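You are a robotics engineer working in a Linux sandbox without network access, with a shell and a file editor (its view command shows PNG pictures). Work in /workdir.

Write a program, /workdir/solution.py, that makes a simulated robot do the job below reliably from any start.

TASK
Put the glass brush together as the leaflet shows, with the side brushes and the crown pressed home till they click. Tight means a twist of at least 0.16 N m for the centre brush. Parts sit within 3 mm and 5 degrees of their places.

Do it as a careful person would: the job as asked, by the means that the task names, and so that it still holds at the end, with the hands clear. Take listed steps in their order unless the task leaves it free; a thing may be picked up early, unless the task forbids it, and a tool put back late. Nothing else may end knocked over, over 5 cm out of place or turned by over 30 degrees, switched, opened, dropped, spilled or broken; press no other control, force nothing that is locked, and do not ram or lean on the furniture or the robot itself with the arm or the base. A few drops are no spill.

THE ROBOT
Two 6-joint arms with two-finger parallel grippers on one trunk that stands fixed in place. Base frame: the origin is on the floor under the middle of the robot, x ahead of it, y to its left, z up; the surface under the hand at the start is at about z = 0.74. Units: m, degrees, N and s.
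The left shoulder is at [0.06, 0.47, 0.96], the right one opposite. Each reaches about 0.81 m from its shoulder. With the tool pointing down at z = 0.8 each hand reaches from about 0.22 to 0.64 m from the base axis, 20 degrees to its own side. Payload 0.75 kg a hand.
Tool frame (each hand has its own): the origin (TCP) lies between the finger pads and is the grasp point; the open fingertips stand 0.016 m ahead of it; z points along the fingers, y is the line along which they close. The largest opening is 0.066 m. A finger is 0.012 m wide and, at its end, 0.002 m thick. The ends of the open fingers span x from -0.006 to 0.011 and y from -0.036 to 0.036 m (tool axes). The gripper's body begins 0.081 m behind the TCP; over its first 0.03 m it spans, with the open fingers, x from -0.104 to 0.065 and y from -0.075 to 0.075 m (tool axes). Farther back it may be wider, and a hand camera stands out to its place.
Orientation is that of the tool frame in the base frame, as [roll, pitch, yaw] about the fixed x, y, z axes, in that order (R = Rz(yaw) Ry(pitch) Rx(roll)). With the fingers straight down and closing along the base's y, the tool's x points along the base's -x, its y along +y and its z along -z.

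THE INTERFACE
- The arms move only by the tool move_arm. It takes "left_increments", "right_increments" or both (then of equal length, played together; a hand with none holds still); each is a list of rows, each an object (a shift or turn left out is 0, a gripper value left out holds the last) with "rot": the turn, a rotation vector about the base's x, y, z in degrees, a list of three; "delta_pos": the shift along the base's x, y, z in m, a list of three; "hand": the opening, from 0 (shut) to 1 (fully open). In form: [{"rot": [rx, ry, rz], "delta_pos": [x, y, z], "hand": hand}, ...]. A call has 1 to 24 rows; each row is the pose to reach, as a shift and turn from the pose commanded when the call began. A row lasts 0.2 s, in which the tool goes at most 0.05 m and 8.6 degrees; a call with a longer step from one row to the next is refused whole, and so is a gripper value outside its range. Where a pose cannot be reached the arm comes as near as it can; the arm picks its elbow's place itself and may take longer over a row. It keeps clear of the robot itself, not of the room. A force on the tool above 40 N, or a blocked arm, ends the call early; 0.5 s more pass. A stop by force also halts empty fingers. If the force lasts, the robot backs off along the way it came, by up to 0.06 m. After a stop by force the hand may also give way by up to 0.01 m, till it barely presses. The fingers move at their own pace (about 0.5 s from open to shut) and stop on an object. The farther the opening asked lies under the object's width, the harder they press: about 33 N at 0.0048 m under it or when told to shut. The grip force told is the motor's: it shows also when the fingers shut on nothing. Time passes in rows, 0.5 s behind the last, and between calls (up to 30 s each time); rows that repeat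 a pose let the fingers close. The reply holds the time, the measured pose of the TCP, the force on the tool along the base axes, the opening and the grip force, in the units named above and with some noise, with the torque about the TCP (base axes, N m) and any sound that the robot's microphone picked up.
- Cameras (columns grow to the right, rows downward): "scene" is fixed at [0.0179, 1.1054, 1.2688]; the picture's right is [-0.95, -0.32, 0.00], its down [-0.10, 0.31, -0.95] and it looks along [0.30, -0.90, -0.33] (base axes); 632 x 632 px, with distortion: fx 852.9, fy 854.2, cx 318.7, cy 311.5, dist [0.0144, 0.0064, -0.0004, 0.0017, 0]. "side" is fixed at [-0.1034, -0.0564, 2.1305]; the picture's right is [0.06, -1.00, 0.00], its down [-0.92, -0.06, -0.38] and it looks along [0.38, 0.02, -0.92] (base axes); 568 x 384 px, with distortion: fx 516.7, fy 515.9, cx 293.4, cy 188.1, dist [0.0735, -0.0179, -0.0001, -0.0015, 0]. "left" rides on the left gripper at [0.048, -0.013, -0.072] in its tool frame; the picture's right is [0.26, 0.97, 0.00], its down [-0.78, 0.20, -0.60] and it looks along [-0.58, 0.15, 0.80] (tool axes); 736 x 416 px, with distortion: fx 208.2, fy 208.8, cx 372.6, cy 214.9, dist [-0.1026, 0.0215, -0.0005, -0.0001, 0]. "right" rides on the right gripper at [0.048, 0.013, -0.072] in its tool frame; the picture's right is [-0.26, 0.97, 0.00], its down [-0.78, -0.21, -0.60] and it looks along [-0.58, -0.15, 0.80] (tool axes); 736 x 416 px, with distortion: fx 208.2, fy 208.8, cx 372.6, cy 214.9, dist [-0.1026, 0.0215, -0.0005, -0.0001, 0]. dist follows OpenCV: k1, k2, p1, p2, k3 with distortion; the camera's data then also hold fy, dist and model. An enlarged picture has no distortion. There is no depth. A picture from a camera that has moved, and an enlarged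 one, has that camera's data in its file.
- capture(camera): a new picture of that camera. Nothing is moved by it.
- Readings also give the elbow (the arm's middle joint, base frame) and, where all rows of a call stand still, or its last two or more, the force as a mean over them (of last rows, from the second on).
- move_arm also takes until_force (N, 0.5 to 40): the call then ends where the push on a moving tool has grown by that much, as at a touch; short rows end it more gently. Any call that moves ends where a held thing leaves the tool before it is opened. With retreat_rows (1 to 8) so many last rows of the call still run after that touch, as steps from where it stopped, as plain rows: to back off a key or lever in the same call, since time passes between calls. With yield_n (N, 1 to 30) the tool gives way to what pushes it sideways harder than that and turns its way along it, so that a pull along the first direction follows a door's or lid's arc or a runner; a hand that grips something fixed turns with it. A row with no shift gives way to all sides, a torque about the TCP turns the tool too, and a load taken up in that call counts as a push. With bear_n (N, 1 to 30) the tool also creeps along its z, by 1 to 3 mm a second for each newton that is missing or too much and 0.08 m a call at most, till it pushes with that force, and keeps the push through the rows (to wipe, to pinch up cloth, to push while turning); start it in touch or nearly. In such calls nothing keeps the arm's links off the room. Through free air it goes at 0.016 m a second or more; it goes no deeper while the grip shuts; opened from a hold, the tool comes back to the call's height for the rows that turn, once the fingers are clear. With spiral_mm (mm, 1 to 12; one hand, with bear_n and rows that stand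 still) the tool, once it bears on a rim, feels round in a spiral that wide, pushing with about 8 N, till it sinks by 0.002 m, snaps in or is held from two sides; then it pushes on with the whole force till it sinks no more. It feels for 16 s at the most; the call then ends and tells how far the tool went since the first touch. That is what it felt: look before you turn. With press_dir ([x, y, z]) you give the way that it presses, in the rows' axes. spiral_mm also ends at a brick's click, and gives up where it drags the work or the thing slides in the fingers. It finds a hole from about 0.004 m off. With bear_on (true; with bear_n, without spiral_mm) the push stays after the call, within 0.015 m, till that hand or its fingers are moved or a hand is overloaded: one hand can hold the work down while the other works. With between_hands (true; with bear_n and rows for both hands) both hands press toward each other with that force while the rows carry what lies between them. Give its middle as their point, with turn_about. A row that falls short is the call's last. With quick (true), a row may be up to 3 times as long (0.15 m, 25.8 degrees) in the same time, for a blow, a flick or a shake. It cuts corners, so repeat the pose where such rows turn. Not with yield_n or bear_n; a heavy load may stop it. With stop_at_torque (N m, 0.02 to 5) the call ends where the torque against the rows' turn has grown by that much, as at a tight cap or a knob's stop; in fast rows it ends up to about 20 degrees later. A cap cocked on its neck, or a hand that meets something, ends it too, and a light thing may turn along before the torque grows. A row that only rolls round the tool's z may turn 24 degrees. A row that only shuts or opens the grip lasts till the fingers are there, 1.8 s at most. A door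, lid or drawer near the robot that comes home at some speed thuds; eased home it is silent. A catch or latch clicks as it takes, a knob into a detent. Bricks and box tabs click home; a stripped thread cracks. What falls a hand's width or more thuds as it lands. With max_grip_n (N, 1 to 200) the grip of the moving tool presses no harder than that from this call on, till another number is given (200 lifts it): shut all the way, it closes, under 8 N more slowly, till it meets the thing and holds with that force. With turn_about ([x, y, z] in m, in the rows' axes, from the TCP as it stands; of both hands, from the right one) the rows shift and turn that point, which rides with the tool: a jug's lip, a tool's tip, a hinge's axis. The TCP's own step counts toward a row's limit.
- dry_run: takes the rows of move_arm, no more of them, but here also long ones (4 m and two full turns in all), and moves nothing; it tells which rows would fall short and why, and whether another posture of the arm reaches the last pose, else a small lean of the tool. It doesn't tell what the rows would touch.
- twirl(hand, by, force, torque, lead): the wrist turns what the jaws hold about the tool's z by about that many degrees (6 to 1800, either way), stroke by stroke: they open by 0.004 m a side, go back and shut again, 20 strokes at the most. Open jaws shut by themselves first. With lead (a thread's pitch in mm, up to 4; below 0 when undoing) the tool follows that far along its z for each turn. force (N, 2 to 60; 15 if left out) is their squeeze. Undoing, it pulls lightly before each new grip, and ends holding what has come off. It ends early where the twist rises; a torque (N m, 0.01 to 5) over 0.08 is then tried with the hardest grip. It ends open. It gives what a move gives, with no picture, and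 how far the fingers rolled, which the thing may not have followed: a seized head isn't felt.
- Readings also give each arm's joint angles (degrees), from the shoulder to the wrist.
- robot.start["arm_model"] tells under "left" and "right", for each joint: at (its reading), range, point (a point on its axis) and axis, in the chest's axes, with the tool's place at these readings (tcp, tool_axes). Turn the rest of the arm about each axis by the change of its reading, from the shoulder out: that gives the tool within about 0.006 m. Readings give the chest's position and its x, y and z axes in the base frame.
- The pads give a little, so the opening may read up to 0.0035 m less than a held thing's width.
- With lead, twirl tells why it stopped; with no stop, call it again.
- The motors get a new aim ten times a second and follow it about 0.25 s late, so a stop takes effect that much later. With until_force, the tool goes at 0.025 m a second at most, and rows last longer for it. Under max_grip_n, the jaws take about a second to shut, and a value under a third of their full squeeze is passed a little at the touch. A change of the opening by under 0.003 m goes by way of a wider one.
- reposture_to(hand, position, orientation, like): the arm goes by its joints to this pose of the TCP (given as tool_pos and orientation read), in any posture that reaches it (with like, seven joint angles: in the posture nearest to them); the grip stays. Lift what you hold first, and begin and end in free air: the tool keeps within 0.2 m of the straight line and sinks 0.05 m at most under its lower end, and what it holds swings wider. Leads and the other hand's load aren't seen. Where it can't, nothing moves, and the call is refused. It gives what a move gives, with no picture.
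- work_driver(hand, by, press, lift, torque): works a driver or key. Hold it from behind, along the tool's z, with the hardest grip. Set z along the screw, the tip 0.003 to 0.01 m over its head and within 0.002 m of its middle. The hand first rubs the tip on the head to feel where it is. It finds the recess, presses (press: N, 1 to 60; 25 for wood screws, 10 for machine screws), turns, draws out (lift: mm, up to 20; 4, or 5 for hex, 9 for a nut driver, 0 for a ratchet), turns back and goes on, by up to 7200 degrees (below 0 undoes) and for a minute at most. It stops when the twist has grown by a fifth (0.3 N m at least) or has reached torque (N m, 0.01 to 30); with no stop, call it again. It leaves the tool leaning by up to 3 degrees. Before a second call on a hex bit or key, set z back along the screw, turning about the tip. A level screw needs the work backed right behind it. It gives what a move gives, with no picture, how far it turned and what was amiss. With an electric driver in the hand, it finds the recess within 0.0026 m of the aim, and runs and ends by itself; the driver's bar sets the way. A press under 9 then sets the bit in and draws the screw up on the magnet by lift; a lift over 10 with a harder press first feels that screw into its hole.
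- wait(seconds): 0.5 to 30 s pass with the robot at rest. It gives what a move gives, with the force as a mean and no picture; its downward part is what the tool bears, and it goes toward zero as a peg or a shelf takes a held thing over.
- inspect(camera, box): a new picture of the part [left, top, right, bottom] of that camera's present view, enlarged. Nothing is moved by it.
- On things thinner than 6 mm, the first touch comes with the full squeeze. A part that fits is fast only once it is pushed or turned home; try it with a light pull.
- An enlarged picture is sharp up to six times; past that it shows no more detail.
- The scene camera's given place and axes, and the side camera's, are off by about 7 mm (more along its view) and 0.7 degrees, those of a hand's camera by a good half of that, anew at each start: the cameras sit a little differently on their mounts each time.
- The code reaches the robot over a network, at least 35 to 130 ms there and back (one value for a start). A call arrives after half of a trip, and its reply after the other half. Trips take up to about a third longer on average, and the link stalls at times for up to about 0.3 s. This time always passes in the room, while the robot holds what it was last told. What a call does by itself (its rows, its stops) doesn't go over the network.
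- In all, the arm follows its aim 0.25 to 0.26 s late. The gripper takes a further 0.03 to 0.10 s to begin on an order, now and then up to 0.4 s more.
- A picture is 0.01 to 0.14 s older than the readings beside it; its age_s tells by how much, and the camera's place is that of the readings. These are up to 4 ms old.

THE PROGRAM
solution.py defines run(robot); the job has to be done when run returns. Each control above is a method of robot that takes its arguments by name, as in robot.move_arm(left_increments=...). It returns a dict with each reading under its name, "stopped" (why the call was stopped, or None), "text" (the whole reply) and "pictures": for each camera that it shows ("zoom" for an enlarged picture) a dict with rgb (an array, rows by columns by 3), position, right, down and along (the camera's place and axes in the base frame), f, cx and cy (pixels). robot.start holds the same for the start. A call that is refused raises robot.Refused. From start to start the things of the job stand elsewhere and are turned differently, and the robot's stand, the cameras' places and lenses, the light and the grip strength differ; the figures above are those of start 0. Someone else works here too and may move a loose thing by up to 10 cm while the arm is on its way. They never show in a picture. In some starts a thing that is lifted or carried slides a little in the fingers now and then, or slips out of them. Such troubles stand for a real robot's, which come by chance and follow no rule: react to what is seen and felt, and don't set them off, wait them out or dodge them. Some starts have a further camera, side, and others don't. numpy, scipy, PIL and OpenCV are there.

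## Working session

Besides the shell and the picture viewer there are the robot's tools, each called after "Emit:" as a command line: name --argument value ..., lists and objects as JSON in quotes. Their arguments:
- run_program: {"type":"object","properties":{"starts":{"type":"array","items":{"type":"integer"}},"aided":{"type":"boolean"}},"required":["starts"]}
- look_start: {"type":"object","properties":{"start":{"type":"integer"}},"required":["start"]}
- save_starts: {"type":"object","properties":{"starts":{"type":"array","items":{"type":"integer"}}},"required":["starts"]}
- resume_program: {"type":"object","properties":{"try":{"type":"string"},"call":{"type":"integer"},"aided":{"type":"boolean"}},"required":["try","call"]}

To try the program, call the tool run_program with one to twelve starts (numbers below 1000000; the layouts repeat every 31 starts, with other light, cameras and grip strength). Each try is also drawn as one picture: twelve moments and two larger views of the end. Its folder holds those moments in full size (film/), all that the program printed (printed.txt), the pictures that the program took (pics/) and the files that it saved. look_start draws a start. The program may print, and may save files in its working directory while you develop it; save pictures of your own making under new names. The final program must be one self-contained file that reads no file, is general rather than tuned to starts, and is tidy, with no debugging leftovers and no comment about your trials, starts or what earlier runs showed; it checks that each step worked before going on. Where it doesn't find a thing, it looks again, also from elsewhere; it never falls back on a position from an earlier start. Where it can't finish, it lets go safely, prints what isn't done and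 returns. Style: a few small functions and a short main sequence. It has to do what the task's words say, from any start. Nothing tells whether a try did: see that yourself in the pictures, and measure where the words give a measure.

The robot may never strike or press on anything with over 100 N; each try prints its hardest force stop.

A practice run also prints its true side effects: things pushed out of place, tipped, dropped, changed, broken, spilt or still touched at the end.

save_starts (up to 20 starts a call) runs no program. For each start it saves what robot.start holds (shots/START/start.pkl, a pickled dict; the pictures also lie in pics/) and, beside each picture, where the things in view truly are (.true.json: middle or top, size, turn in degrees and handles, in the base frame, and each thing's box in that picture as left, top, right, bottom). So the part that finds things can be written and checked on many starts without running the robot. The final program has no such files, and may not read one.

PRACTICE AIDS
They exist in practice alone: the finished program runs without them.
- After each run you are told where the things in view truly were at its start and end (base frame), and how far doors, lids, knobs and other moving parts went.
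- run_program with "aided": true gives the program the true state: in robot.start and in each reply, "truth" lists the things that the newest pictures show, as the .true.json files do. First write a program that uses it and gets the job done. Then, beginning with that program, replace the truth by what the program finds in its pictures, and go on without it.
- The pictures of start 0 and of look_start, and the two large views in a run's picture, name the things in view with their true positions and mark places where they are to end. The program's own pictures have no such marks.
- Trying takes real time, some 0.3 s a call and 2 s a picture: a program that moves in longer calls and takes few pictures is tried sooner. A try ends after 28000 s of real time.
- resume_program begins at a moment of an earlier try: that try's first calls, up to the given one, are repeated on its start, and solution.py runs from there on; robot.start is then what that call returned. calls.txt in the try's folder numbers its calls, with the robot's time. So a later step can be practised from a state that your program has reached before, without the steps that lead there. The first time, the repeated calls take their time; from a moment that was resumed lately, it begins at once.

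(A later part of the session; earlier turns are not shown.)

```bash
cd /workdir; cat src/e_survey.py src/f_route.py; cat dev/debug.py dev/wrap.py dev/lib.py
```

```text
# ---------------------------------------------------------------- finding things

def grid(xs, ys, zs):
    return np.stack(np.meshgrid(xs, ys, zs, indexing='ij'), -1)


def overview(cell, count):
    """Wide pictures that together show the whole table and the leaflet from several sides."""
    points = grid(np.linspace(0.24, 0.72, 9), np.linspace(-0.6, 0.48, 19), [0.77, 0.88]).reshape(-1, 3)
    points = points[(points[:, 2] > 0.8) == (points[:, 0] > 0.62)]
    wanted, views = np.ones(len(points)), []
    for arm in cell.arms:
        for _ in range(count):
            targets = points[random.integers(len(points), size=12000)]
            q = cell.viewpoints(arm, targets, (0.3, 0.5), len(targets))
            eyes = arm.tool(q) @ arm.eye
            local = apply(inv(eyes), points)
            arm.camera.pose = np.eye(4)
            seen = arm.camera.project(local)[1] * np.clip(2.5 - 3.5 * norm(local, axis=-1), 0, 1)
            earlier = np.reshape([view.pose[:3, 3] for view in views], (-1, 3))
            apart = cdist(eyes[:, :3, 3], earlier).min(1, initial=0.16)
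            best = np.argmax(seen @ wanted * (apart + 0.03) / (8 + norm(q - arm.q, axis=1)))
            cell.travel(arm, q[best])
            views.append(cell.snap(arm))
            wanted *= 1 - 0.6 * seen[best]
        cell.park(arm)
    return views


def sightings(cell, arm, count):
    """The base as one hand's camera sees it from so many different postures."""
    visited, sights, weights = [], [], (2, 2, 2, 1.5, 1.5, 0.7)
    while len(sights) < count:
        if len(visited) > len(sights) + 5:
            raise Trouble('the base is not seen well enough')
        options = cell.viewpoints(arm, cell.base.middle(), (0.24, 0.42))
        novelty = cdist(options * weights, np.array(visited or [arm.q]) * weights).min(1) * bool(visited)
        effort = 0.25 * norm(options - arm.q, axis=1) + 99 * (arm.tool(options)[:, 2, 2] > -0.5)
        visited.append(options[np.argmax(novelty - effort)])
        cell.travel(arm, visited[-1])
        view = cell.snap(arm, apply(cell.base.pose, grid([-0.07, 0.07], [-0.07, 0.07], [0.02]).reshape(-1, 3)))
        arm.told_eye = inv(arm.told_tool) @ view.told
        fit = find_base(view)
        if fit:
            sights.append((arm, view.told, inv(view.pose) @ fit.pose))
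    cell.park(arm)
    return sights


def calibrate(cell):
    """Finds the base, and fits both arms' errors and the base's place to many looks at it."""
    for arm in cell.arms:
        cell.park(arm)
    for count in (1, 4):
        fits = list(filter(None, map(find_base, overview(cell, count))))
        if fits:
            break
    else:
        raise Trouble('the base is not found')
    rough = levelled(max(fits, key=lambda fit: fit.merit).pose)
    cell.base = Thing('base', rough)
    sights = [sight for k, count in ((0, 8), (1, 9), (0, 1)) for sight in sightings(cell, cell.arms[k], count)]
    sizes = np.tile(np.repeat([1 * DEG, 3 * DEG, 5 * MM, 0.4 * DEG, 4 * MM, 0.4 * DEG], 3), 2)
    noise = np.array([0.4 * MM, 0.4 * MM, 0.6 * MM, 0.1 * DEG, 0.1 * DEG, 0.1 * DEG])

    def misfit(x):
        for arm, errors in zip(cell.arms, np.split(x[:36] * sizes, 2)):
            arm.adjust(errors)
        cell.base.pose = rough @ shift(*x[36:38] * MM) @ turn('z', x[38] * DEG)
        gaps = [inv(arm.camera_pose(told) @ seen) @ cell.base.pose for arm, told, seen in sights]
        return np.r_[np.ravel([untwist(T @ turn('z', np.pi * (T[0, 0] < 0))) / noise for T in gaps]), x[:36]]

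    x = least_squares(misfit, least_squares(misfit, np.zeros(39)).x, loss='soft_l1', f_scale=2).x
    left = abs(misfit(x)[:-36]).reshape(-1, 6)
    DEBUG('calib', np.sqrt((left ** 2).mean(0)), 'max', left.max(0), 'last', left[-1, :2], 'x', abs(x[:36]).max().round(1))
    if np.median(left) > 1.5 or left[:, :2].max() > 8 or abs(x[:36]).max() > 5:
        misfit(np.zeros(39))
        raise Trouble('the looks at the base do not agree')


def find_leaflet(views):
    """The foot of the leaning plane on which the pictures' prints agree best."""
    greys = [np.log(view.image.mean(2) + 20) for view in views]
    prints = [np.clip(cv2.GaussianBlur(g, (0, 0), 1.5) - cv2.GaussianBlur(g, (0, 0), 5), -0.15, 0.15) for g in greys]
    sheet = grid([0], np.arange(-0.5, 0.4, 0.008), np.arange(0.02, 0.29, 0.008))[0]

    def match(x, yaw):
        place = shift(x, 0, TABLE) @ turn('z', yaw)
        pixels, shown = map(np.array, zip(*[view.project(apply(place @ turn('y', LEAN), sheet)) for view in views]))
        values = shown * [view.lookup(image, p) for view, image, p in zip(views, prints, pixels)]
        agree = (values.sum(0) ** 2 - (values ** 2).sum(0)) / (shown.sum(0) * (shown.sum(0) - 1) + 2)
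        agree = np.convolve(agree.sum(1), np.hanning(54) ** 0.1, 'same')
        return agree.max(), place @ shift(y=sheet[agree.argmax(), 0, 1])

    return max((match(x, yaw) for x in np.arange(0.48, 0.8, 0.006) for yaw in np.arange(-20, 21, 2) * DEG),
               key=lambda found: found[0])[1]


def colour_evidence(views, colour, points):
    """How well the pictures agree that points have a colour (1) instead of being empty (-1)."""
    votes, count = np.zeros(points.shape[:-1], np.float32), 2
    for view in views:
        pixels, shown = view.project(points)
        vote = np.where(view.mask(colour), 1, np.any([view.mask(other) for other in HUES], 0) - 1.0)
        votes, count = votes + shown * view.lookup(vote, pixels), count + shown
    return votes / count


def resting_poses(thing):
    """The ways in which a thing may stand, lie or lean on the table, with its middle over the origin."""
    yaws = turn('z', np.arange(0, 360, 10) * DEG)
    if thing.name == 'base':
        return shift(z=TABLE) @ yaws
    if thing.name == 'guide ring':
        return shift(z=TABLE + 7 * MM) @ yaws[:9]
    lying = [shift(z=TABLE + max(3 * MM + thing.radius, 6 * MM + np.sin(rise) * thing.length / 2)) @ yaws
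             @ turn('x', np.pi / 2 - rise) @ shift(z=-thing.length / 2) for rise in (0, 20 * DEG, 42 * DEG)]
    if thing.name == 'crown':
        lying = [[shift(z=TABLE + 3 * MM + thing.length) @ turn('x', np.pi)], lying[0][::4]]
    return np.vstack([[shift(z=TABLE + 3 * MM)], *lying])


def resting_guesses(thing, T):
    """Guesses, with their slack, for a thing that is not held and is roughly at a pose."""
    plumb, free = (6, 6, 3, 0.2, 0.2, 1), (6, 6, 6, 6, 6, 1)
    if thing.name == 'base':
        yaws = sorted(range(-72, 91, 18), key=abs)
        return [(levelled(T) @ turn('z', yaw * DEG), (5, 5, 0.5, 0.15, 0.15, 8)) for yaw in yaws]
    if thing.name == 'guide ring':
        return [(T @ turn('z', yaw * DEG), (6, 6, 6, 6, 6, 10)) for yaw in (0, 15, -15, 30, -30, 45)]
    if thing.name == 'crown':
        others = shift(*along(T, thing.length / 2)[:2]) @ resting_poses(thing)
        return [(each, plumb if each[2, 2] > 0.97 else free) for each in (others[0], T, *others[1:])]
    if T[2, 2] > 0.97:
        return [(shift(*along(T, thing.length / 2)[:2], T[2, 3]), plumb)]
    bristles = max((size for _, size in thing.shape), key=lambda size: size[4])
    return [(T, free), (T @ shift(z=bristles[2] + bristles[3]) @ turn('x', np.pi), free)]


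def likely_poses(cell, views, thing):
    """Yields the poses in which a thing's colours are best met in the pictures, place by place."""
    step, low = 6 * MM, TABLE + 6 * MM
    space = grid(np.arange(0.15, 0.8, step), np.arange(-0.75, 0.6, step), np.arange(low, 0.92, step))
    taken = np.min([cell.from_leaflet(space)] + [other.distance(space) for other in cell.beside(thing)], 0) < 5 * MM
    bulk = grid(*[np.arange(-0.078, 0.079, step)] * 2, np.arange(0.004, min(thing.length, 0.17), step)).reshape(-1, 3)
    poses, scores = resting_poses(thing), []
    for colour in {colour for colour, _ in thing.shape} & set(HUES):
        core = bulk[thing.distance(bulk, np.eye(4), colour) < -2 * MM]
        if len(core):
            evidence = np.where(taken, -0.3, colour_evidence(views, colour, space)).astype(np.float32)
            core = apply(poses, core[np.linspace(0, len(core) - 1, 60).astype(int)])
            cells = np.rint((core - (0, 0, low)) / step).astype(int).clip(-99, space.shape[2] - 1)
            scores.append([np.mean([np.roll(evidence[:, :, k], (-i, -j), (0, 1)) for i, j, k in each], 0)
                           for each in cells])
    scores = np.mean(scores, 0)
    while scores.max() > 0.05:
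        k, i, j = np.unravel_index(scores.argmax(), scores.shape)
        yield shift(*space[i, j, 0, :2]) @ poses[k]
        scores[:, norm(space[:, :, 0, :2] - space[i, j, 0, :2], axis=-1) < 0.04] = -1


def find(cell, views, thing, least):
    """Seeks a thing where it was last and then wherever its colours are; tells if it was found."""
    last, best = [] if thing.pose is None else [thing.pose], None
    twins = [other for other in cell.beside(thing) if other.name == thing.name]
    for guess in itertools.chain(last, itertools.islice(likely_poses(cell, views, thing), 4)):
        middle = along(guess, thing.length / 2)
        near = sorted(views, key=lambda view: norm(view.pose[:3, 3] - middle) + (not view.project(middle)[1]))
        fit = best_fit(near[:4], thing.shape, resting_guesses(thing, guess), cell.beside(thing), 10)
        DEBUG(' find', thing.name[:6], len(views), along(fit.pose, thing.length / 2) / MM, 'up%.2f s%.2f %.0f' % (fit.pose[2, 2], fit.score, fit.support))
        SHOWN(thing, near[:4], fit)
        taken = any(twin.distance(along(fit.pose, thing.length / 2)[None]) < 0 for twin in twins)
        if fit.score > (best.score + 0.1 if best else least) and fit.support > 30 and not taken:
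            best = fit
        if best and best.score > 0.45:
            break
    if best:
        thing.pose = best.pose
    return bool(best)


def survey(cell):
    """Finds the leaflet, the base and all parts that are neither held nor mounted, in new pictures."""
    held = [arm.held for arm in cell.arms if arm.held]
    missing = [part for part in cell.parts if part not in held]
    cell.floor, cell.loose, views = HIGH, list(held), []
    for least in (0.3, 0.24, 0.2):
        views += overview(cell, 4)
        KEEP(views)
        if cell.leaflet_width > 1:
            cell.leaflet, cell.leaflet_width = find_leaflet(views), 0.48
        if find(cell, views, cell.base, 0.3):
            for part in sorted(missing, key=lambda part: part.pose is None):
                if find(cell, views, part, least):
                    cell.loose.append(part)
                    missing.remove(part)
            if not missing:
                break
    cell.floor = LOW


# ---------------------------------------------------------------- grasps and routes

Grasp = namedtuple('Grasp', 'pose width cost mounts')
BACK = 35 * MM
DETOUR = 8  # the cost of putting a part down to take it anew


def grasps(height, width, depth, tilts, mounts=True, out=0, turns=(0,)):
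    """Grasps at a height on a part's axis (mm), with the tool leaning away from that axis by the tilts."""
    return [Grasp(turn('z', a * DEG) @ shift(0, out * MM, height * MM) @ turn('y', tilt * DEG) @ turn('x', np.pi)
                  @ turn('z', flip) @ shift(-2 * MM, 0, -depth * MM), width * MM, abs(tilt) / 90 * mounts, mounts)
            for tilt in tilts for flip in (0, np.pi) for a in turns]


TILTS = np.r_[0:50:5, 50:91:10]
SIDE_GRASPS = grasps(129, 18, 8, TILTS) + grasps(66, 45, 9, range(50, 131, 10), False)
GRASPS = {
    'centre brush': grasps(151, 29, 7, TILTS) + grasps(80, 53, 9, range(50, 131, 10), False),
    'crown': grasps(8, 30, 12, TILTS) + grasps(8, 30, 12, range(100, 161, 15), False),
    'red brush': SIDE_GRASPS,
    'blue brush': SIDE_GRASPS,
    'guide ring': grasps(6, 10, 12, range(-40, 41, 10), out=58, turns=(25, 35, 45, 55, 65)),
}


def spins(thing):
    """The turns about its axis that leave a part as it was."""
    return turn('z', np.arange(0, 360, 90 if thing.name == 'guide ring' else 6) * DEG)


def spread(thing, width):
    """How far the fingers open to pass round a part."""
    return min(width + (12 if thing.name == 'guide ring' else 18) * MM, OPEN)


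def strain(cell, arm, thing, T, gap, rise):
    """How hard it is to work at these tool poses: to be there, back off and rise; infinite if impossible."""
    q = arm.solve(np.array([T, T @ shift(z=-BACK), shift(z=rise) @ T]))
    slack = np.where(abs(T[..., 2, 1]) < 0.3, leeway(q).min(0), -1)
    free, reached = np.full(slack.shape, -1.0), slack > 1 * DEG
    if reached.any():
        free[reached] = cell.clearance(arm, q[:, reached], gap, ignore=thing, floor=TABLE - 4 * MM).min(0)
    return np.where(free > 0, 4 * DEG / abs(slack) + 2 * MM / abs(free), np.inf)


def winding(arm, T):
    """A small cost for tool poses that twist the wrist far."""
    return 0.02 * abs(arm.solve(T)[:, [3, 5]]).sum(1)


def easiest(cell, arm, thing, place, grasp, rise):
    """The strain and the tool's pose for the best turn of a grasp about a part that is at a place."""
    T = place @ spins(thing) @ grasp.pose
    costs = strain(cell, arm, thing, T, spread(thing, grasp.width), rise)
    costs += 0.5 * (1 + T[:, 2, 2]) * (place[2, 2] < 0.9) + winding(arm, T)
    return costs.min(), T[costs.argmin()]


def mountings(cell, thing, seat):
    """The arms and grasps that can set a part on its seat, with their costs, the best first."""
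    found = [(grasp.cost + easiest(cell, arm, thing, seat, grasp, 45 * MM)[0], arm, grasp)
             for arm in cell.arms for grasp in GRASPS[thing.name] if grasp.mounts]
    return sorted((each for each in found if each[0] < np.inf), key=lambda each: each[0])


def free_turns(thing, held_at, grasp):
    """The tool poses of a grasp, in the part's frame, that keep clear of a hand that holds it already."""
    T = spins(thing)[::3] @ grasp.pose
    ours, theirs = (np.vstack([finger_balls(gap), PALM_BALLS]) for gap in (OPEN, spread(thing, grasp.width)))
    gaps = [cdist(apply(held_at, ours[:, :3]), apply(each, theirs[:, :3])) - theirs[:, 3] - ours[:, 3:] for each in T]
    return T[np.min(gaps, axis=(1, 2)) > 18 * MM]


def heir(ends, giver, thing, held_at):
    """The cost and the grasp with which the other hand best takes a part over, if it can."""
    return next(((cost + 0.7, grasp) for cost, arm, grasp in ends
                 if arm is not giver and len(free_turns(thing, held_at, grasp)) > 3), (DETOUR, None))


def plan(cell, thing, seat):
    """The best way to a seat (or just aside): its cost, and the arm, grasp and tool pose that take the part."""
    ends, routes = [] if seat is None else mountings(cell, thing, seat), [(np.inf, None, None, None)]
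    for arm, grasp in itertools.product(cell.arms, GRASPS[thing.name]):
        cost, T = easiest(cell, arm, thing, thing.pose, grasp, 50 * MM)
        if cost < np.inf:
            direct = [onward for onward, who, how in ends if who is arm and how is grasp]
            onward = min(direct, default=DETOUR) if grasp.mounts else heir(ends, arm, thing, grasp.pose)[0]
            routes.append((cost + onward, arm, grasp, T))
    return min(routes, key=lambda route: route[0])


def meeting(cell, giver, grasp):
    """The joint angles of both arms at which the other hand can take a held part by this grasp."""
    taker, thing, count = cell.other(giver), giver.held, 20000
    places = frames(unit(random.normal(0, 1, (count, 3)) + UP), random.normal(0, 1, (count, 3)))
    places[:, :3, 3] = random.uniform((0.25, -0.2, 0.88), (0.45, 0.2, 1.1), (count, 3))
    places = places[leeway(giver.solve(places @ inv(giver.grasp))) > 12 * DEG][:1500]
    giving, turns = giver.solve(places @ inv(giver.grasp)), free_turns(thing, inv(giver.grasp), grasp)
    taking = taker.solve(places[:, None] @ turns)
    slack = np.minimum(leeway(giving)[:, None], leeway(taking))
    merit = np.minimum(slack, 25 * DEG) + (0.2 * places[:, 2, 2] - 0.5 * places[:, 2, 3])[:, None]
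    for i, j in zip(*np.unravel_index(np.argsort(-merit, axis=None)[:400], merit.shape)):
        (ours, sizes), (theirs, radii) = giver.balls(giving[i]), taker.balls(taking[i, j], spread(thing, grasp.width))
        free = min(cell.clearance(giver, giving[i], load=cell.load(giver)),
                   cell.clearance(taker, taking[i, j], ignore=thing))
        if slack[i, j] > 10 * DEG and free > 50 * MM and (cdist(ours, theirs) - radii - sizes[:, None]).min() > 17 * MM:
            return giving[i], taking[i, j]
    raise Trouble(f'the hands cannot meet to pass the {thing.name}')


# ---- development helpers
import pickle, time, traceback
np.set_printoptions(precision=1, suppress=True, linewidth=170)
LOG = []
def DEBUG(*a):
    print(*a)
def SAVE():
    pickle.dump(LOG, open('log.pkl', 'wb'))
def truth_of(robot, name, reply=None):
    return [t for t in (reply or robot.start).get('truth', []) if t['name'] == name]
def keep(view, tag, **kw):
    LOG.append(dict(tag=tag, image=np.clip(view.image, 0, 255).astype(np.uint8), cover=cv2.imencode('.png', np.clip(view.cover * 1e4, 0, 65000).astype(np.uint16))[1], pose=view.pose, told=view.told, focal=view.focal, centre=view.centre, lens=view.lens, **kw))
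CALLS = []
def TRACE(arm, control, options):
    r = arm.reading
    CALLS.append(dict(side=arm.side, control=control, options=options, t=r['t'], q=arm.q, aim=arm.aim.copy(), force=arm.read('force'), moment=arm.read('moment'),
        width=arm.read('width'), grip=arm.read('gripper_force'), stopped=r['stopped'], text=r['text'], tool=arm.tool()))
def SAVE():
    pickle.dump(LOG, open('log.pkl', 'wb')); pickle.dump(CALLS, open('calls.pkl', 'wb'))
def extra(arm):
    import re
    return ' | '.join(l for l in arm.reading['text'].split('\n') if not re.match(r'\s*(left_|right_|chest|t:)', l) and l.strip() and 'joints allow' not in l)[:300]
def cached(cell, path):
    c = pickle.load(open(path, 'rb'))
    for arm, e, x in zip(cell.arms, np.split(c['err'], 2), c['eyes']):
        arm.told_eye = x; arm.adjust(e)
    return c
def truth_pose(t):
    T = pose(position=t['centre']) @ turn('z', t['yaw'] * DEG)
    return T
def SEEN(thing, views, fit):
    d = untwist(inv(thing.pose) @ fit.pose)
    print(' see', thing.name[:6], len(views), 'mid', (along(fit.pose, thing.length / 2) - thing.middle()) / MM, 'rot', d[3:] / DEG, 's%.2f n%d' % (fit.score, fit.count))
    for v in views:
        if not hasattr(v, 'kept'): v.kept = len(LOG); keep(v, thing.name, items=[], call=len(CALLS))
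        LOG[v.kept]['items'].append((thing.name, fit.pose))
def STATE(arm, tag, goal=None):
    e = (arm.tool() - goal)[:3, 3] / MM if goal is not None else arm.tool()[:3, 3] / MM
    print(' ', tag, 't%.0f' % arm.reading['t'], e, 'F', arm.read('force'), 'w%.1f' % (arm.read('width') / MM), extra(arm))
def KEEP(views):
    for v in views:
        if not hasattr(v, 'kept'): v.kept = len(LOG); keep(v, 'wide', items=[], call=len(CALLS))
def SEEN(thing, views, fit):
    d = untwist(inv(thing.pose) @ fit.pose)
    print(' see', thing.name[:6], len(views), 'mid', (along(fit.pose, thing.length / 2) - thing.middle()) / MM, 'rot', d[3:] / DEG, 's%.2f n%d' % (fit.score, fit.count))
    for v in views:
        if not hasattr(v, 'kept'): v.kept = len(LOG); keep(v, thing.name, items=[], call=len(CALLS))
        LOG[v.kept]['items'].append((thing.shape, fit.pose))
def extra(arm):
    import re
    return ' | '.join(l for l in arm.reading['text'].split('\n') if not re.match(r'\s*(left_|right_|chest|t:|stops so far)', l) and l.strip() and 'joints allow' not in l)[:200]
def keep(view, tag, **kw):
    LOG.append(dict(tag=tag, jpg=cv2.imencode('.jpg', np.clip(view.image, 0, 255).astype(np.uint8), [cv2.IMWRITE_JPEG_QUALITY, 97, cv2.IMWRITE_JPEG_SAMPLING_FACTOR, cv2.IMWRITE_JPEG_SAMPLING_FACTOR_444])[1], cover=cv2.imencode('.png', np.clip(view.cover * 1e4, 0, 65000).astype(np.uint16))[1], pose=view.pose, told=view.told, focal=view.focal, centre=view.centre, lens=view.lens, **kw))
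def SHOWN(thing, views, fit):
    for v in views:
        if not hasattr(v, 'kept'): v.kept = len(LOG); keep(v, thing.name, items=[], call=len(CALLS))
        LOG[v.kept]['items'].append((thing.shape, fit.pose))
import builtins
LINES = []; BRIEF = []
def print(*a):
    s = ' '.join(str(x) for x in a); t = CALLS[-1]['t'] if CALLS else 0
    LINES.append('%4.0f c%d v%d %s' % (t, len(CALLS), len(LOG), s))
    if s.startswith(('Trouble', 'Not m', 'Traceback')): BRIEF.append('%.0f %s' % (t, s[-300:]))
_run, _mount, _survey = run, mount, survey
def checkpoint(cell, tag):
    STATES.append(dict(tag=tag, call=len(CALLS), t=cell.reading['t'], arms=[{k: v for k, v in a.__dict__.items() if k in ('zeros', 'mount', 'eye', 'told_eye', 'aim', 'gap')} for a in cell.arms],
        base=(cell.base.pose, cell.base.shape), loose=[(t.name, t.pose) for t in cell.loose], leaflet=cell.leaflet))
STATES = []
def mount(cell, step):
    checkpoint(cell, step.name); _mount(cell, step)
def run(robot):
    t0 = time.process_time()
    try: _run(robot)
    except Exception: print(traceback.format_exc())
    open('lines.txt', 'w').write('\n'.join(LINES) + '\n'); SAVE(); pickle.dump(STATES, open('states.pkl', 'wb'))
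    builtins.print('mounted', sum('is mounted' in l for l in LINES), 'cpu %.0f' % (time.process_time() - t0), '|', ' '.join(BRIEF).replace('Trouble-FAULT', 'F').replace('Trouble: ', '')[:900])
import glob,os
exec(''.join(open(f).read() for f in sorted(glob.glob('/workdir/src/*.py'))))
np.set_printoptions(precision=2,suppress=True,linewidth=170)
import pickle,sys,time
from mont import mont
exec(open('/workdir/dev/draw.py').read())
exec(open('/workdir/dev/debug.py').read())
np.set_printoptions(precision=2,suppress=True,linewidth=170)
def unkeep(l):
    v=View.__new__(View); v.image=(l['image'] if 'image' in l else cv2.imdecode(l['jpg'],1)).astype(np.float32); v.size=np.array(v.image.shape[1::-1])
    v.cover=cv2.imdecode(l['cover'],-1).astype(np.float32)/1e4 if 'cover' in l else np.where(np.unpackbits(l['hidden'])[:v.size.prod()].reshape(v.image.shape[:2]),0,9).astype(np.float32)
    for k in ('pose','told','focal','centre','lens'): setattr(v,k,l[k])
    return v
import json
def truth(s):
    seen={}
    for f in glob.glob(f'/workdir/shots/{s}/**/*.true.json',recursive=True):
        j=json.load(open(f))
        for t in (j if isinstance(j,list) else j['things']): seen[(t['name'],tuple(t['centre']))]=t
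    return list(seen.values())
class Fake:
    def __init__(s,n): s.start=pickle.load(open(f'/workdir/shots/{n}/start.pkl','rb'))
def restore(run,k,start=None):
    S=pickle.load(open(f'/workdir/runs/{run}/states.pkl','rb'))[k]
    n=int(run.split('start')[1])%31
    cell=Cell(Fake(n if os.path.exists(f'/workdir/shots/{n}') else 0))
    for a,d in zip(cell.arms,S['arms']): a.__dict__.update(d)
    cell.base=Thing('base',*S['base']); cell.loose=[Thing(n,p) for n,p in S['loose']]; cell.leaflet=S['leaflet']; cell.leaflet_width=0.48; cell.floor=LOW
    return cell
```

```bash
cd /workdir; for r in 023_start17 023_start20 019_start68; do echo == $r; grep -nE 'strokes|stroke |tighten|see base|above seat|Trouble|mounted' runs/$r/lines.txt | head -60 | cut -c1-210; done
```

```text
== 023_start17
16: 345 c80 v13  see base 2 mid [ 1.6 -0.5 -1.7] rot [ 0.2  0.1 -0.1] s0.71 n651
35: 403 c108 v13  see base 2 mid [-0.5 -0.1 -0.5] rot [-0.1 -0.  -0.1] s0.66 n627
37: 403 c108 v15   above seat -0.4
38: 403 c108 v15 strokes left 30 14
39: 413 c111 v15  see base 1 mid [-0.4  0.5  0.7] rot [ 0.1  0.1 -0. ] s0.76 n327
40: 423 c115 v16   stroke 93.60000000000001 M [-0.16, 0.11, 0.11] F [-20.1  19.4   9.3] [ 2.5  2.6 -0.7] False
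41: 430 c118 v16  see base 1 mid [1.8 0.3 0. ] rot [-0.   0.  -1.2] s0.76 n415
42: 439 c121 v17   stroke 93.60000000000001 M [-0.25, 0.07, 0.19] F [-17.3  18.    8.5] [ 1.9  2.7 -0.3] False
43: 446 c124 v17  see base 1 mid [ 1.1  0.6 -0.2] rot [ 0.  0. -1.] s0.74 n381
44: 455 c129 v18   stroke 93.60000000000001 M [-0.31, 0.17, 0.19] F [-19.7  18.1  10.2] [3.6 2.9 0. ] True
45: 462 c132 v18  see base 1 mid [2.9 1.3 0.2] rot [-0.  -0.1 -2. ] s0.72 n420
46: 466 c135 v19    tighten M 0.09 F [  6.2 -13.3   9.9] [ 0.1  0.1 -0.2 -0.2 -0.2  0.7] w28.6
47: 468 c136 v19    tighten M 0.05 F [ 0.5 -3.5  6.2] [-0.   0.2 -0.2  0.  -0.2  0.3] w28.6
48: 469 c137 v19    tighten M 0.12 F [  4.4 -11.2  10.4] [-0.   0.1  0.  -0.  -0.4  0.4] w28.6
49: 471 c138 v19    tighten M 0.10 F [  5.7 -10.9   8.9] [ 0.   0.  -0.  -0.2 -0.3  0.6] w28.6
50: 472 c139 v19    tighten M 0.09 F [  6.3 -10.9  10.1] [ 0.   0.1 -0.2 -0.1 -0.1  0.4] w28.6
51: 474 c140 v19    tighten M 0.08 F [  6.7 -13.    8.7] [ 0.   0.2 -0.3 -0.2 -0.1  0.6] w28.5
52: 475 c141 v19    tighten M 0.06 F [  5.2 -11.4   9.2] [ 0.1  0.2 -0.4 -0.4  0.1  0.8] w28.5
53: 476 c142 v19    tighten M 0.09 F [  5.7 -10.8   9. ] [ 0.  -0.   0.1 -0.2 -0.4  0.5] w28.5
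54: 478 c143 v19    tighten M 0.08 F [ 2.3 -6.5  5. ] [ 0.   0.1 -0.2 -0.3 -0.1  0.7] w28.5
55: 479 c144 v19    tighten M 0.11 F [ 3.  -6.7  6.6] [ 0.   0.   0.  -0.2 -0.3  0.6] w28.5
56: 481 c145 v19    tighten M 0.06 F [ 3.5 -5.1  6.2] [ 0.   0.   0.1 -0.3 -0.3  0.7] w28.5
57: 482 c146 v19    tighten M 0.08 F [ 2.5 -6.   5.5] [ 0.  -0.   0.2 -0.1 -0.4  0.6] w28.5
58: 484 c147 v19    tighten M 0.09 F [ 3.  -6.1  7.9] [ 0.  -0.   0.2 -0.1 -0.4  0.5] w28.5
59: 485 c148 v19    tighten M 0.08 F [ 2.9 -6.5  7.1] [ 0.   0.   0.  -0.2 -0.3  0.6] w28.5
60: 486 c149 v19    tighten M 0.21 F [ 4.5 -8.2  8. ] [ 0.1 -0.3  0.6 -0.4 -1.   1.1] w28.6
61: 488 c150 v19    tighten M 0.05 F [ 3.9 -9.1  8.8] [-0.  -0.1  0.4 -0.1 -0.6  0.3] w28.5
62: 489 c151 v19    tighten M 0.07 F [  6.6 -11.2   8.1] [-0.   0.   0.1 -0.2 -0.3  0.5] w28.5
63: 491 c152 v19    tighten M 0.07 F [  7.4 -11.3   8.9] [-0.1  0.1 -0.1 -0.1 -0.2  0.3] w28.5
64: 492 c153 v19    tighten M 0.16 F [ 6.  -9.3 10.6] [ 0.1  0.1 -0.2 -0.6 -0.   1.1] w28.5
65: 494 c154 v19    tighten M 0.24 F [ 0.6 -2.1 10.5] [ 0.1 -0.   0.1 -0.7 -0.4  1.2] w28.5
66: 495 c155 v19    tighten M 0.10 F [ 3.9 -6.8  7.6] [ 0.  -0.1  0.3 -0.5 -0.5  0.9] w28.6
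67: 496 c156 v19    tighten M 0.05 F [ 4.9 -8.6  8.7] [-0.1 -0.1  0.3 -0.2 -0.4  0.3] w28.5
68: 498 c157 v19    tighten M 0.17 F [ 3.8 -7.1  6.9] [-0.  -0.1  0.3 -0.5 -0.6  0.8] w28.5
69: 499 c158 v19    tighten M 0.09 F [-2.7  2.3  3.3] [-0.   0.2 -0.3 -0.5  0.2  0.7] w28.6
70: 499 c158 v19   stroke 28.8 M [-0.21, -0.11, 0.03] F [-2.7  2.3  3.3] [0.9 1.5 0.4] False
71: 504 c161 v19  see base 1 mid [ 0.9 -0.3 -0.3] rot [ 0.1  0.1 -0.4] s0.76 n393
72: 515 c165 v20   stroke 93.60000000000001 M [-0.07, 0.22, 0.22] F [-15.5  17.7  12.2] [6.  3.8 0.4] True
73: 521 c168 v20  see base 1 mid [5.6 2.1 0. ] rot [-0.  -0.1 -4. ] s0.74 n376
74: 529 c173 v21    tighten M 0.12 F [  6.4 -15.9  10.9] [-0.1  0.   0.3  0.3 -0.5  0. ] w28.6
75: 530 c174 v21    tighten M 0.09 F [  7.4 -15.1  10.5] [-0.1  0.2 -0.   0.2 -0.3  0.2] w28.6
76: 532 c175 v21    tighten M 0.08 F [  3.9 -13.6  11.5] [-0.1 -0.1  0.5  0.3 -0.7  0.1] w28.6
77: 533 c176 v21    tighten M 0.14 F [-5.6  1.6  6.5] [-0.1  0.   0.2  0.1 -0.4  0.3] w28.6
78: 535 c177 v21    tighten M 0.13 F [  5.7 -13.4  11.1] [-0.1  0.   0.2  0.3 -0.5  0.2] w28.6
79: 536 c178 v21    tighten M 0.12 F [-0.2 -4.1  6.9] [-0.   0.2 -0.2 -0.2 -0.1  0.7] w28.6
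80: 538 c179 v21    tighten M 0.08 F [  3.9 -13.   10.4] [-0.   0.   0.2 -0.  -0.4  0.4] w28.6
81: 539 c180 v21    tighten M 0.10 F [  4.7 -13.2  10.5] [-0.1 -0.1  0.4  0.2 -0.6  0.2] w28.6
82: 540 c181 v21    tighten M 0.07 F [  6.2 -15.1   9.7] [ 0.   0.3 -0.5 -0.3  0.2  0.7] w28.6
83: 542 c182 v21    tighten M 0.20 F [-5.1 -1.7 14.3] [-0.  -0.   0.2 -0.1 -0.4  0.6] w28.6
84: 543 c183 v21    tighten M 0.14 F [  5.3 -13.3  10.2] [ 0.  -0.1  0.3 -0.2 -0.6  0.8] w28.6
85: 545 c184 v21    tighten M 0.08 F [  4.2 -12.6  10.1] [-0.1 -0.1  0.4 -0.1 -0.5  0.5] w28.6
86: 546 c185 v21    tighten M 0.11 F [-6.4  3.   3.9] [-0.   0.   0.2 -0.1 -0.5  0.5] w28.6
87: 548 c186 v21    tighten M 0.18 F [  3.8 -11.4  10.2] [ 0.1 -0.1  0.3 -0.6 -0.5  1.3] w28.6
88: 549 c187 v21    tighten M 0.16 F [  5.1 -12.5   9.3] [ 0.1 -0.   0.2 -0.3 -0.5  0.8] w28.6
89: 550 c188 v21    tighten M 0.17 F [  5.2 -12.7   9.8] [ 0.2  0.1 -0.  -0.9 -0.2  1.6] w28.6
90: 552 c189 v21    tighten M 0.18 F [  5.  -12.6  10. ] [ 0.1  0.   0.1 -0.7 -0.4  1.1] w28.6
91: 553 c190 v21    tighten M 0.18 F [  4.8 -12.2  10.1] [ 0.1 -0.1  0.5 -0.7 -0.7  1.3] w28.6
92: 555 c191 v21    tighten M 0.11 F [-0.8 -4.4  7.5] [ 0.1  0.   0.1 -0.6 -0.3  1. ] w28.6
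93: 556 c192 v21    tighten M 0.08 F [-1.4 -2.8  6.1] [ 0.1 -0.1  0.5 -0.6 -0.8  1. ] w28.6
94: 557 c193 v21    tighten M 0.04 F [  4.3 -10.5   9.6] [ 0.1  0.1 -0.1 -0.6 -0.2  1. ] w28.6
== 023_start20
15: 363 c83 v13  see base 2 mid [ 0.3  0.7 -0.9] rot [ 0.1 -0.2  0.1] s0.75 n708
24: 403 c100 v13  see base 2 mid [-0.  -0.2  0.1] rot [-0. -0.  0.] s0.80 n633
26: 403 c100 v15   above seat -0.0
27: 403 c100 v15 strokes right 30 19
28: 422 c105 v15  see base 1 mid [-0.2 -0.4  0.6] rot [ 0.1  0.2 -0. ] s0.74 n365
29: 436 c109 v16   stroke 129.6 M [-0.01, -0.15, 0.22] F [ -8.2 -14.5   6.4] [-0.3  0.4  0.2] False
30: 443 c112 v16  see base 1 mid [0.  0.4 0.3] rot [-0.1 -0.1 -0. ] s0.68 n381
31: 455 c117 v17   stroke 129.6 M [0.35, 0.11, 0.2] F [-13.1 -18.7   5.8] [-2.8  3.4 -1.4] False
32: 462 c120 v17  see base 1 mid [-1.5  2.3 -0.2] rot [-0.   0.2 -2.1] s0.73 n387
33: 473 c125 v18   stroke 129.6 M [0.17, -0.02, 0.22] F [-10.  -17.4   5.4] [-0.4  0.6 -2.5] False
34: 481 c128 v18  see base 1 mid [ 0.5 -0.   0.1] rot [-0.  0.  0.] s0.67 n389
35: 491 c133 v19   stroke 129.6 M [0.15, -0.16, 0.19] F [-12.3 -20.3   5.4] [-0.2  0.7 -2.7] False
36: 498 c136 v19  see base 1 mid [-0.1  0.1  0. ] rot [ 0.  -0.1 -0.9] s0.69 n378
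37: 510 c141 v20   stroke 129.6 M [0.35, 0.12, 0.24] F [-11.9 -15.8   6.5] [-2.3  2.1  0. ] False
38: 517 c144 v20  see base 1 mid [-1.   1.3 -0. ] rot [ 0.   0.  -1.1] s0.70 n387
39: 527 c147 v21   stroke 129.6 M [0.05, 0.04, 0.21] F [ -9.1 -17.8   5.8] [-0.5  0.8 -1.7] False
40: 534 c150 v21  see base 1 mid [ 0.   0.1 -0.1] rot [ 0.  -0.1 -0. ] s0.70 n383
41: 546 c154 v22   stroke 129.6 M [-0.04, -0.13, 0.26] F [ -9.5 -16.1   8.9] [-0.6  0.7  0.3] True
42: 553 c157 v22  see base 1 mid [-0.   0.1  0.1] rot [ 0.   0.2 -0.2] s0.70 n386
43: 560 c162 v23    tighten M 0.16 F [12.4  7.3  9.3] [ 0.1 -0.3  1.4  0.  -1.2  0.6] w28.8
44: 562 c163 v23    tighten M 0.14 F [12.9  8.1 10.2] [ 0.1 -0.1  1.  -0.2 -0.9  0.7] w28.8
45: 563 c164 v23    tighten M 0.19 F [7.7 3.  7.2] [ 0.2 -0.1  0.9 -0.3 -0.9  0.6] w28.8
46: 564 c165 v23    tighten M 0.01 F [12.2  7.2  9.9] [ 0.1  0.1  0.6 -0.  -0.6  0.2] w28.8
47: 566 c166 v23    tighten M 0.13 F [12.4  7.2  9.9] [ 0.1 -0.2  1.1 -0.2 -1.   0.6] w28.8
48: 567 c167 v23    tighten M 0.06 F [-14.2 -12.1  -0.5] [ 0.1  0.5 -0.1 -0.2 -0.   0.2] w28.8
49: 568 c168 v23    tighten M 0.11 F [ -8.6 -11.   11.8] [ 0.2  0.1  0.5 -0.4 -0.5  0.5] w28.8
50: 570 c169 v23    tighten M -0.15 F [15.  11.7  9.2] [ 0.2  0.6 -0.6 -0.5  0.3  0.3] w28.8
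51: 571 c170 v23    tighten M 0.16 F [-0.3 -3.  15.3] [ 0.3  0.2  0.1 -0.8 -0.3  0.8] w28.8
52: 572 c171 v23    tighten M -0.10 F [14.9 11.2  8.6] [ 0.2  0.8 -0.9 -0.7  0.6  0.4] w28.8
53: 574 c172 v23    tighten M -0.01 F [ 7.4  1.9 19.5] [ 0.3  0.4 -0.3 -0.7  0.1  0.7] w28.8
54: 575 c173 v23    tighten M 0.13 F [8.  5.7 9.5] [ 0.3  0.2  0.1 -0.9 -0.4  1.3] w28.8
55: 577 c174 v23    tighten M 0.08 F [12.8 11.8  6.9] [ 0.3  0.5 -0.5 -0.8  0.2  0.9] w28.8
56: 578 c175 v23    tighten M 0.08 F [ 4.4 -0.2 16.5] [ 0.2  0.   0.5 -0.6 -0.6  0.5] w28.8
57: 579 c176 v23    tighten M -0.08 F [12.4  7.4  7.4] [ 0.2  0.4 -0.2 -0.5  0.   0.2] w28.8
58: 581 c177 v23    tighten M 0.05 F [ 5.9  0.7 15.5] [ 0.2  0.2  0.1 -0.6 -0.3  0.4] w28.8
59: 582 c178 v23    tighten M -0.07 F [12.4  7.7  8.4] [ 0.2  0.4 -0.1 -0.5 -0.   0.3] w28.8
60: 583 c179 v23    tighten M 0.07 F [ 7.2  2.6 15.3] [ 0.3  0.2  0.3 -0.7 -0.4  0.8] w28.8
61: 585 c180 v23    tighten M 0.11 F [6.2 3.3 7.4] [ 0.2 -0.1  0.7 -0.5 -0.9  0.8] w28.8
62: 586 c181 v23    tighten M 0.05 F [3.5 0.5 5.9] [ 0.3  0.2  0.1 -0.7 -0.3  0.8] w28.8
63: 588 c182 v23    tighten M -0.00 F [ 7.2  3.3 12.1] [ 0.3  0.2  0.1 -0.7 -0.2  0.7] w28.8
64: 589 c183 v23    tighten M 0.00 F [ 9.2  6.8 10.1] [ 0.3  0.5 -0.4 -0.9  0.3  0.8] w28.8
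65: 590 c184 v23    tighten M -0.04 F [ 3.8 -1.8 18.5] [ 0.3  0.3 -0.1 -0.9  0.   0.9] w28.8
66: 592 c185 v23    tighten M -0.06 F [ 8.3  4.2 15.3] [ 0.2  0.6 -0.5 -0.9  0.4  0.6] w28.8
67: 593 c186 v23    tighten M -0.01 F [ 3.9 -1.9 19.6] [ 0.2  0.3 -0.1 -0.8  0.1  0.7] w28.8
68: 594 c187 v23    tighten M 0.09 F [ 0.9 -3.5 17.1] [ 0.3  0.1  0.4 -1.  -0.5  1.3] w28.8
69: 594 c187 v23   stroke 28.8 M [-0.21, 0.16, 0.19] F [ 0.9 -3.5 17.1] [0.8 0.1 3.9] False
70: 599 c190 v23  see base 1 mid [ 0.3  0.2 -0. ] rot [-0.  -0.1  0.2] s0.71 n385
71: 611 c195 v24   stroke 129.6 M [0.12, -0.05, 0.22] F [ -9.4 -18.2   5.1] [-0.4  1.1 -0.1] False
72: 618 c198 v24  see base 1 mid [-0.1  0.5 -0. ] rot [ 0.  -0.  -0.4] s0.72 n387
73: 628 c203 v25   stroke 50.4 M [0.07, -0.53, -0.28] F [-8.  -7.6  0.3] [-0.8  0.  -2.3] stopped in row 8 (ri
74: 633 c206 v25  see base 1 mid [-1.1 -0.8 -0.1] rot [0.  0.1 1.2] s0.73 n362
75: 641 c211 v26    tighten M 0.21 F [13.2 10.2  9.6] [-0.   0.2  0.7 -0.1 -0.7  0.8] w28.6
76: 643 c212 v26    tighten M 0.17 F [12.8  7.8  9.5] [ 0.   0.2  0.6 -0.2 -0.6  0.9] w28.6
77: 644 c213 v26    tighten M 0.10 F [13.6  7.2  8.7] [ 0.1  0.3  0.3 -0.3 -0.4  1. ] w28.6
78: 646 c214 v26    tighten M 0.11 F [10.2  7.4  8.3] [-0.   0.2  0.5 -0.4 -0.4  0.8] w28.6
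79: 647 c215 v26    tighten M 0.14 F [12.6  9.5  8.6] [ 0.   0.3  0.3 -0.6 -0.3  1.1] w28.6
80: 648 c216 v26    tighten M 0.17 F [12.3  9.5  9.2] [-0.   0.1  0.6 -0.4 -0.6  1.1] w28.6
81: 650 c217 v26    tighten M 0.14 F [13.3 10.8  7.4] [-0.   0.5 -0.2 -0.5  0.2  0.8] w28.6
82: 651 c218 v26    tighten M 0.29 F [-15.6 -16.1  11.1] [ 0.1  0.5 -0.2 -0.9  0.2  1.2] w28.6
83: 652 c219 v26    tighten M 0.43 F [ 6.5  1.7 18.5] [ 0.1  0.1  0.4 -1.  -0.4  2.1] w28.6
== 019_start68
15: 373 c85 v13  see base 2 mid [ 0.8 -0.3 -0.2] rot [-0.   0.2  0.1] s0.64 n601
19: 410 c97 v13  see base 2 mid [ 0.1 -0.3 -0.1] rot [-0.1 -0.   0. ] s0.76 n625
21: 410 c97 v15   above seat 0.1
22: 410 c97 v15 strokes right 30 14
23: 429 c102 v15  see base 1 mid [-0.5  0.3  0. ] rot [ 0.  -0.3  0.1] s0.77 n332
24: 443 c107 v16   stroke 93.60000000000001 M [0.11, -0.27, 0.24] F [ -7.8 -13.    6.5] [1.2 0.1 1.3] None
25: 450 c110 v16  see base 1 mid [ 0.2 -0.   0.1] rot [-0.   0.1 -0. ] s0.72 n339
26: 460 c115 v17   stroke 93.60000000000001 M [0.44, -0.19, 0.17] F [-12.7 -20.    4.1] [-0.7  0.6 -3.1] None
27: 466 c118 v17  see base 1 mid [ 0.2 -0.3 -0.2] rot [-0.1 -0.1 -0. ] s0.72 n361
28: 475 c122 v18   stroke 93.60000000000001 M [0.28, -0.01, 0.21] F [-11.  -18.5   6.7] [-0.2  0.9 -0.4] None
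29: 482 c125 v18  see base 1 mid [-0.1  0.3 -0.1] rot [-0.  0.  0.] s0.72 n365
30: 494 c130 v19   stroke 93.60000000000001 M [0.26, -0.23, 0.2] F [-12.9 -17.9   7. ] [-3.8  3.6  0.1] None
31: 501 c133 v19  see base 1 mid [-2.3  3.5  0.1] rot [ 0.  -0.  -2.9] s0.73 n363
32: 514 c138 v20   stroke 93.60000000000001 M [0.24, -0.05, 0.18] F [ -9.7 -16.6   7.5] [1.8 0.4 1.1] None
33: 521 c141 v20  see base 1 mid [ 0.1 -0.   0.1] rot [-0.   0.   0.1] s0.72 n355
34: 532 c146 v21   stroke 93.60000000000001 M [0.29, -0.02, 0.18] F [-11.9 -19.2   4.6] [ 0.6  0.5 -0.1] None
35: 538 c149 v21  see base 1 mid [-0.1 -0.2 -0.1] rot [-0. -0.  0.] s0.72 n359
36: 546 c152 v22   stroke 93.60000000000001 M [0.26, 0.01, 0.18] F [-13.7 -21.5   6.4] [-0.3  1.6  0.6] None
37: 553 c155 v22  see base 1 mid [-0.4  1.1 -0. ] rot [-0.  -0.  -0.8] s0.75 n361
38: 560 c158 v23   stroke 93.60000000000001 M [0.18, 0.07, 0.17] F [-12.9 -18.9   6.5] [-1.3  1.8 -0.3] None
39: 567 c161 v23  see base 1 mid [-0.7  1.5  0. ] rot [ 0.1  0.  -1.1] s0.76 n335
40: 574 c164 v24   stroke 93.60000000000001 M [0.27, 0.04, 0.19] F [-11.2 -18.7   5.1] [-0.2  0.6 -0.5] None
41: 582 c167 v24  see base 1 mid [-0.2  0.   0. ] rot [-0.   0.1 -0.1] s0.74 n360
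42: 592 c172 v25   stroke 93.60000000000001 M [0.49, -0.1, 0.18] F [-12.5 -17.    4. ] [-4.1  6.   0.4] None
43: 599 c175 v25  see base 1 mid [-3.2  5.8 -0.1] rot [ 0.  -0.1 -4.6] s0.73 n372
44: 606 c178 v26   stroke 93.60000000000001 M [0.23, -0.06, 0.21] F [-10.1 -18.1   4.7] [-2.1  2.7 -0.8] None
45: 613 c181 v26  see base 1 mid [-1.2  2.7 -0.1] rot [ 0.   0.  -2.1] s0.74 n369
46: 622 c185 v27   stroke 64.8 M [-0.39, -0.11, -0.36] F [1.2 4.9 5.2] [ 0.3  0.4 -0.1] stopped in row 10 (r
47: 627 c188 v27  see base 1 mid [ 0.6 -0.9  0.2] rot [-0.1 -0.   0.6] s0.72 n337
48: 635 c193 v28    tighten M 0.07 F [9.3 6.2 8.8] [-0.1 -0.   0.6 -0.2 -0.5  0.2] w28.5
49: 637 c194 v28    tighten M 0.15 F [10.3  6.4  7.3] [ 0.  -0.   0.6 -0.4 -0.7  0.8] w28.5
50: 638 c195 v28    tighten M 0.15 F [11.4  6.6  7.8] [-0.   0.1  0.3 -0.4 -0.3  0.6] w28.5
51: 640 c196 v28    tighten M 0.14 F [12.2  8.6  7.1] [-0.1  0.   0.5 -0.4 -0.3  0.5] w28.5
52: 641 c197 v28    tighten M 0.14 F [1.  0.5 2.5] [-0.2  0.2  0.2 -0.3 -0.1  0.5] w28.5
53: 642 c198 v28    tighten M 0.21 F [10.3  9.4  7.3] [-0.1 -0.   0.5 -0.5 -0.4  0.9] w28.5
54: 644 c199 v28    tighten M 0.25 F [9.5 7.2 7.7] [-0.1 -0.1  0.7 -0.6 -0.6  1.3] w28.5
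55: 645 c200 v28    tighten M 0.27 F [9.5 8.1 7.2] [-0.1 -0.   0.5 -0.6 -0.4  1.1] w28.5
56: 647 c201 v28    tighten M 0.31 F [8.6 7.6 6.3] [-0.1 -0.1  0.7 -0.5 -0.6  1.2] w28.5
57: 648 c202 v28    tighten M 0.31 F [11.4  7.5  6.8] [-0.2 -0.1  0.6 -0.3 -0.5  1.3] w28.5
58: 649 c203 v28    tighten M 0.31 F [11.8 11.8  5.5] [-0.2  0.1  0.2 -0.5 -0.1  1.6] w28.5
59: 651 c204 v28    tighten M 0.38 F [12.1 11.3  6.4] [-0.1  0.   0.4 -0.7 -0.3  2.1] w28.5
60: 651 c204 v28   stroke 14.4 M [-0.2, 0.45, 0.68] F [12.1 11.3  6.4] [-1.7  2.7  3. ] False
61: 676 c213 v28  see base 2 mid [-1.2  1.9  0.1] rot [ 0.1  0.2 -1.4] s0.72 n608
63: 676 c213 v30   above seat 0.0
64: 676 c213 v30 The centre brush is mounted.
70: 738 c229 v35  see base 2 mid [0.8 0.1 0.6] rot [ 0.   0.2 -0.3] s0.64 n781
80: 784 c248 v35  see base 2 mid [-0.1 -0.2 -0.7] rot [ 0.1 -0.   0.2] s0.71 n684
82: 784 c248 v37   above seat 0.9
83: 784 c248 v37 The crown is mounted.
89: 848 c263 v42  see base 2 mid [-0.7  0.1  0. ] rot [-0.1 -0.2  0.1] s0.67 n1407
97: 893 c280 v42  see base 2 mid [-0.3  0.1  0.7] rot [0.1 0.  0. ] s0.65 n1031
99: 893 c280 v44   above seat 0.2
100: 893 c280 v44 The red brush is mounted.
106: 957 c297 v49  see base 2 mid [1.9 0.6 0.6] rot [-0.1  0.1 -0.1] s0.55 n1577
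112: 995 c311 v49  see base 2 mid [-0.8 -0.2 -1. ] rot [ 0.   0.1 -0.1] s0.60 n1662
114: 995 c311 v51   above seat 0.2
115: 995 c311 v51 The red brush is mounted.
125:1120 c346 v59  see base 2 mid [-0.2 -0.6  0.9] rot [0.  0.1 0.1] s0.55 n1505
141:1187 c372 v59  see base 2 mid [-0.7  0.6 -0.6] rot [ 0.  -0.2  0. ] s0.58 n1485
143:1187 c372 v61   above seat 0.1
```

```bash
cd /workdir; cat /tmp/q.py /tmp/turns.py; ls runs/022_start20 runs/022_start20/film; cat runs/022_start20/printed.txt | cut -c1-300; tail -20 runs/022_start20/calls.txt | cut -c1-400
```

```text
from lib import *
run=sys.argv[1]
L=pickle.load(open(f'runs/{run}/log.pkl','rb'))
ims=[]
for i,l in enumerate(L):
    if l['tag']=='base' and l['items'] and len(l['items'][0][0])==11 and len(l['items'])==1:
        v=unkeep(l); shape,P=l['items'][0]
        b=Fit([v],SHAPES['base'],P,(3,3,3,1,1,2),4,[Thing('centre brush',P@shift(z=0.033))])
        f=Fit([v],SHAPES['centre brush'],b.pose@shift(z=0.033),(.3,.3,4,.1,.1,.1),4)
        print(i,l['call'],'base z %.1f'%((b.pose[2,3]-TABLE)*1e3),b.pose[:2,2]/DEG,'brush',(inv(b.pose)@f.pose)[:3,3]*1e3,'s %.2f %.2f n%d'%(b.score,f.score,f.count))
        ims.append(draw(v,[(SHAPES['base'],b.pose),(SHAPES['centre brush'],f.pose)]))
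ims=[cv2.resize(i,None,fx=420/max(i.shape),fy=420/max(i.shape),interpolation=cv2.INTER_AREA) for i in ims[:12]]
mont('/tmp/a.png',ims,4,1)
import pickle, sys, glob, re, numpy as np
from scipy.spatial.transform import Rotation as R
for d in sorted(glob.glob('runs/01[89]_start*')):
    try: C = pickle.load(open(d+'/calls.pkl','rb'))
    except Exception as e: continue
    L = open(d+'/lines.txt').read().split('\n')
    s = [l for l in L if ' strokes ' in l]
    if not s: continue
    c0 = int(re.search(r' c(\d+)', s[0]).group(1))
    i0 = L.index(s[0]); i1 = next(i for i in range(i0, len(L)) if 'above seat' in L[i])
    c1 = int(re.search(r' c(\d+)', L[i1]).group(1))
    side = s[0].split()[4]
    baserot = sum(float(re.search(r'rot \[(.*?)\]', l).group(1).split()[2]) for l in L[i0:i1] if 'see base' in l)
    tot = 0; prev = None; out = []; free = []
    for c in C[c0:c1]:
        if c['side'] != side: continue
        closed = c['width'] < 0.034
        if prev is not None and closed and prev['width'] < 0.034:
            r = R.from_matrix(c['tool'][:3,:3] @ prev['tool'][:3,:3].T).as_rotvec()
            tot += -np.degrees(r[2])
            m = -c['moment'] @ c['tool'][:3,2]
            if abs(r[2]) > 0.3 and not c['stopped']: free.append(m)
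            if c['stopped'] or (out and abs(r[2])>0.01): out.append('%s%.0f:%.2f' % ('S' if c['stopped'] else '', tot, m))
        prev = c
    print(d[5:], s[0].split()[4:], 'base %.1f' % baserot, 'free %.2f..%.2f' % (min(free), max(free)), ' '.join(out))
runs/022_start20:
calls.txt
film
film.png
pics
printed.txt
solution.py

runs/022_start20/film:
00_0s.png
01_26s.png
02_62s.png
03_89s.png
04_118s.png
05_156s.png
06_214s.png
07_274s.png
08_356s.png
09_445s.png
10_583s.png
11_699s.png
Trouble: the fingers missed the centre brush.
Trouble: row 1 steps farther than a row can; nothing moved.
Trouble: row 1 steps farther than a row can; nothing moved.
Trouble: row 5 steps farther than a row can; nothing moved.
Trouble: row 5 steps farther than a row can; nothing moved.
Trouble: row 5 steps farther than a row can; nothing moved.
Not mounted: centre brush, crown, red brush, red brush, blue brush, blue brush, guide ring
Trouble: row 5 steps farther than a row can; nothing moved.
Trouble: row 5 steps farther than a row can; nothing moved.
Trouble: row 5 steps farther than a row can; nothing moved.
240 637.6 s move_arm
241 642.2 s move_arm
242 647.2 s move_arm
243 647.2 s capture
244 648.8 s move_arm
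245 649.5 s move_arm
246 649.6 s capture
247 651.1 s move_arm
248 656.4 s move_arm
249 661.8 s move_arm
250 665.2 s move_arm
251 665.2 s capture
252 670.6 s move_arm
253 675.6 s move_arm
254 675.7 s capture
255 681.1 s move_arm
256 685.5 s move_arm
257 691.3 s move_arm
258 696.9 s move_arm
259 697.8 s move_arm
```

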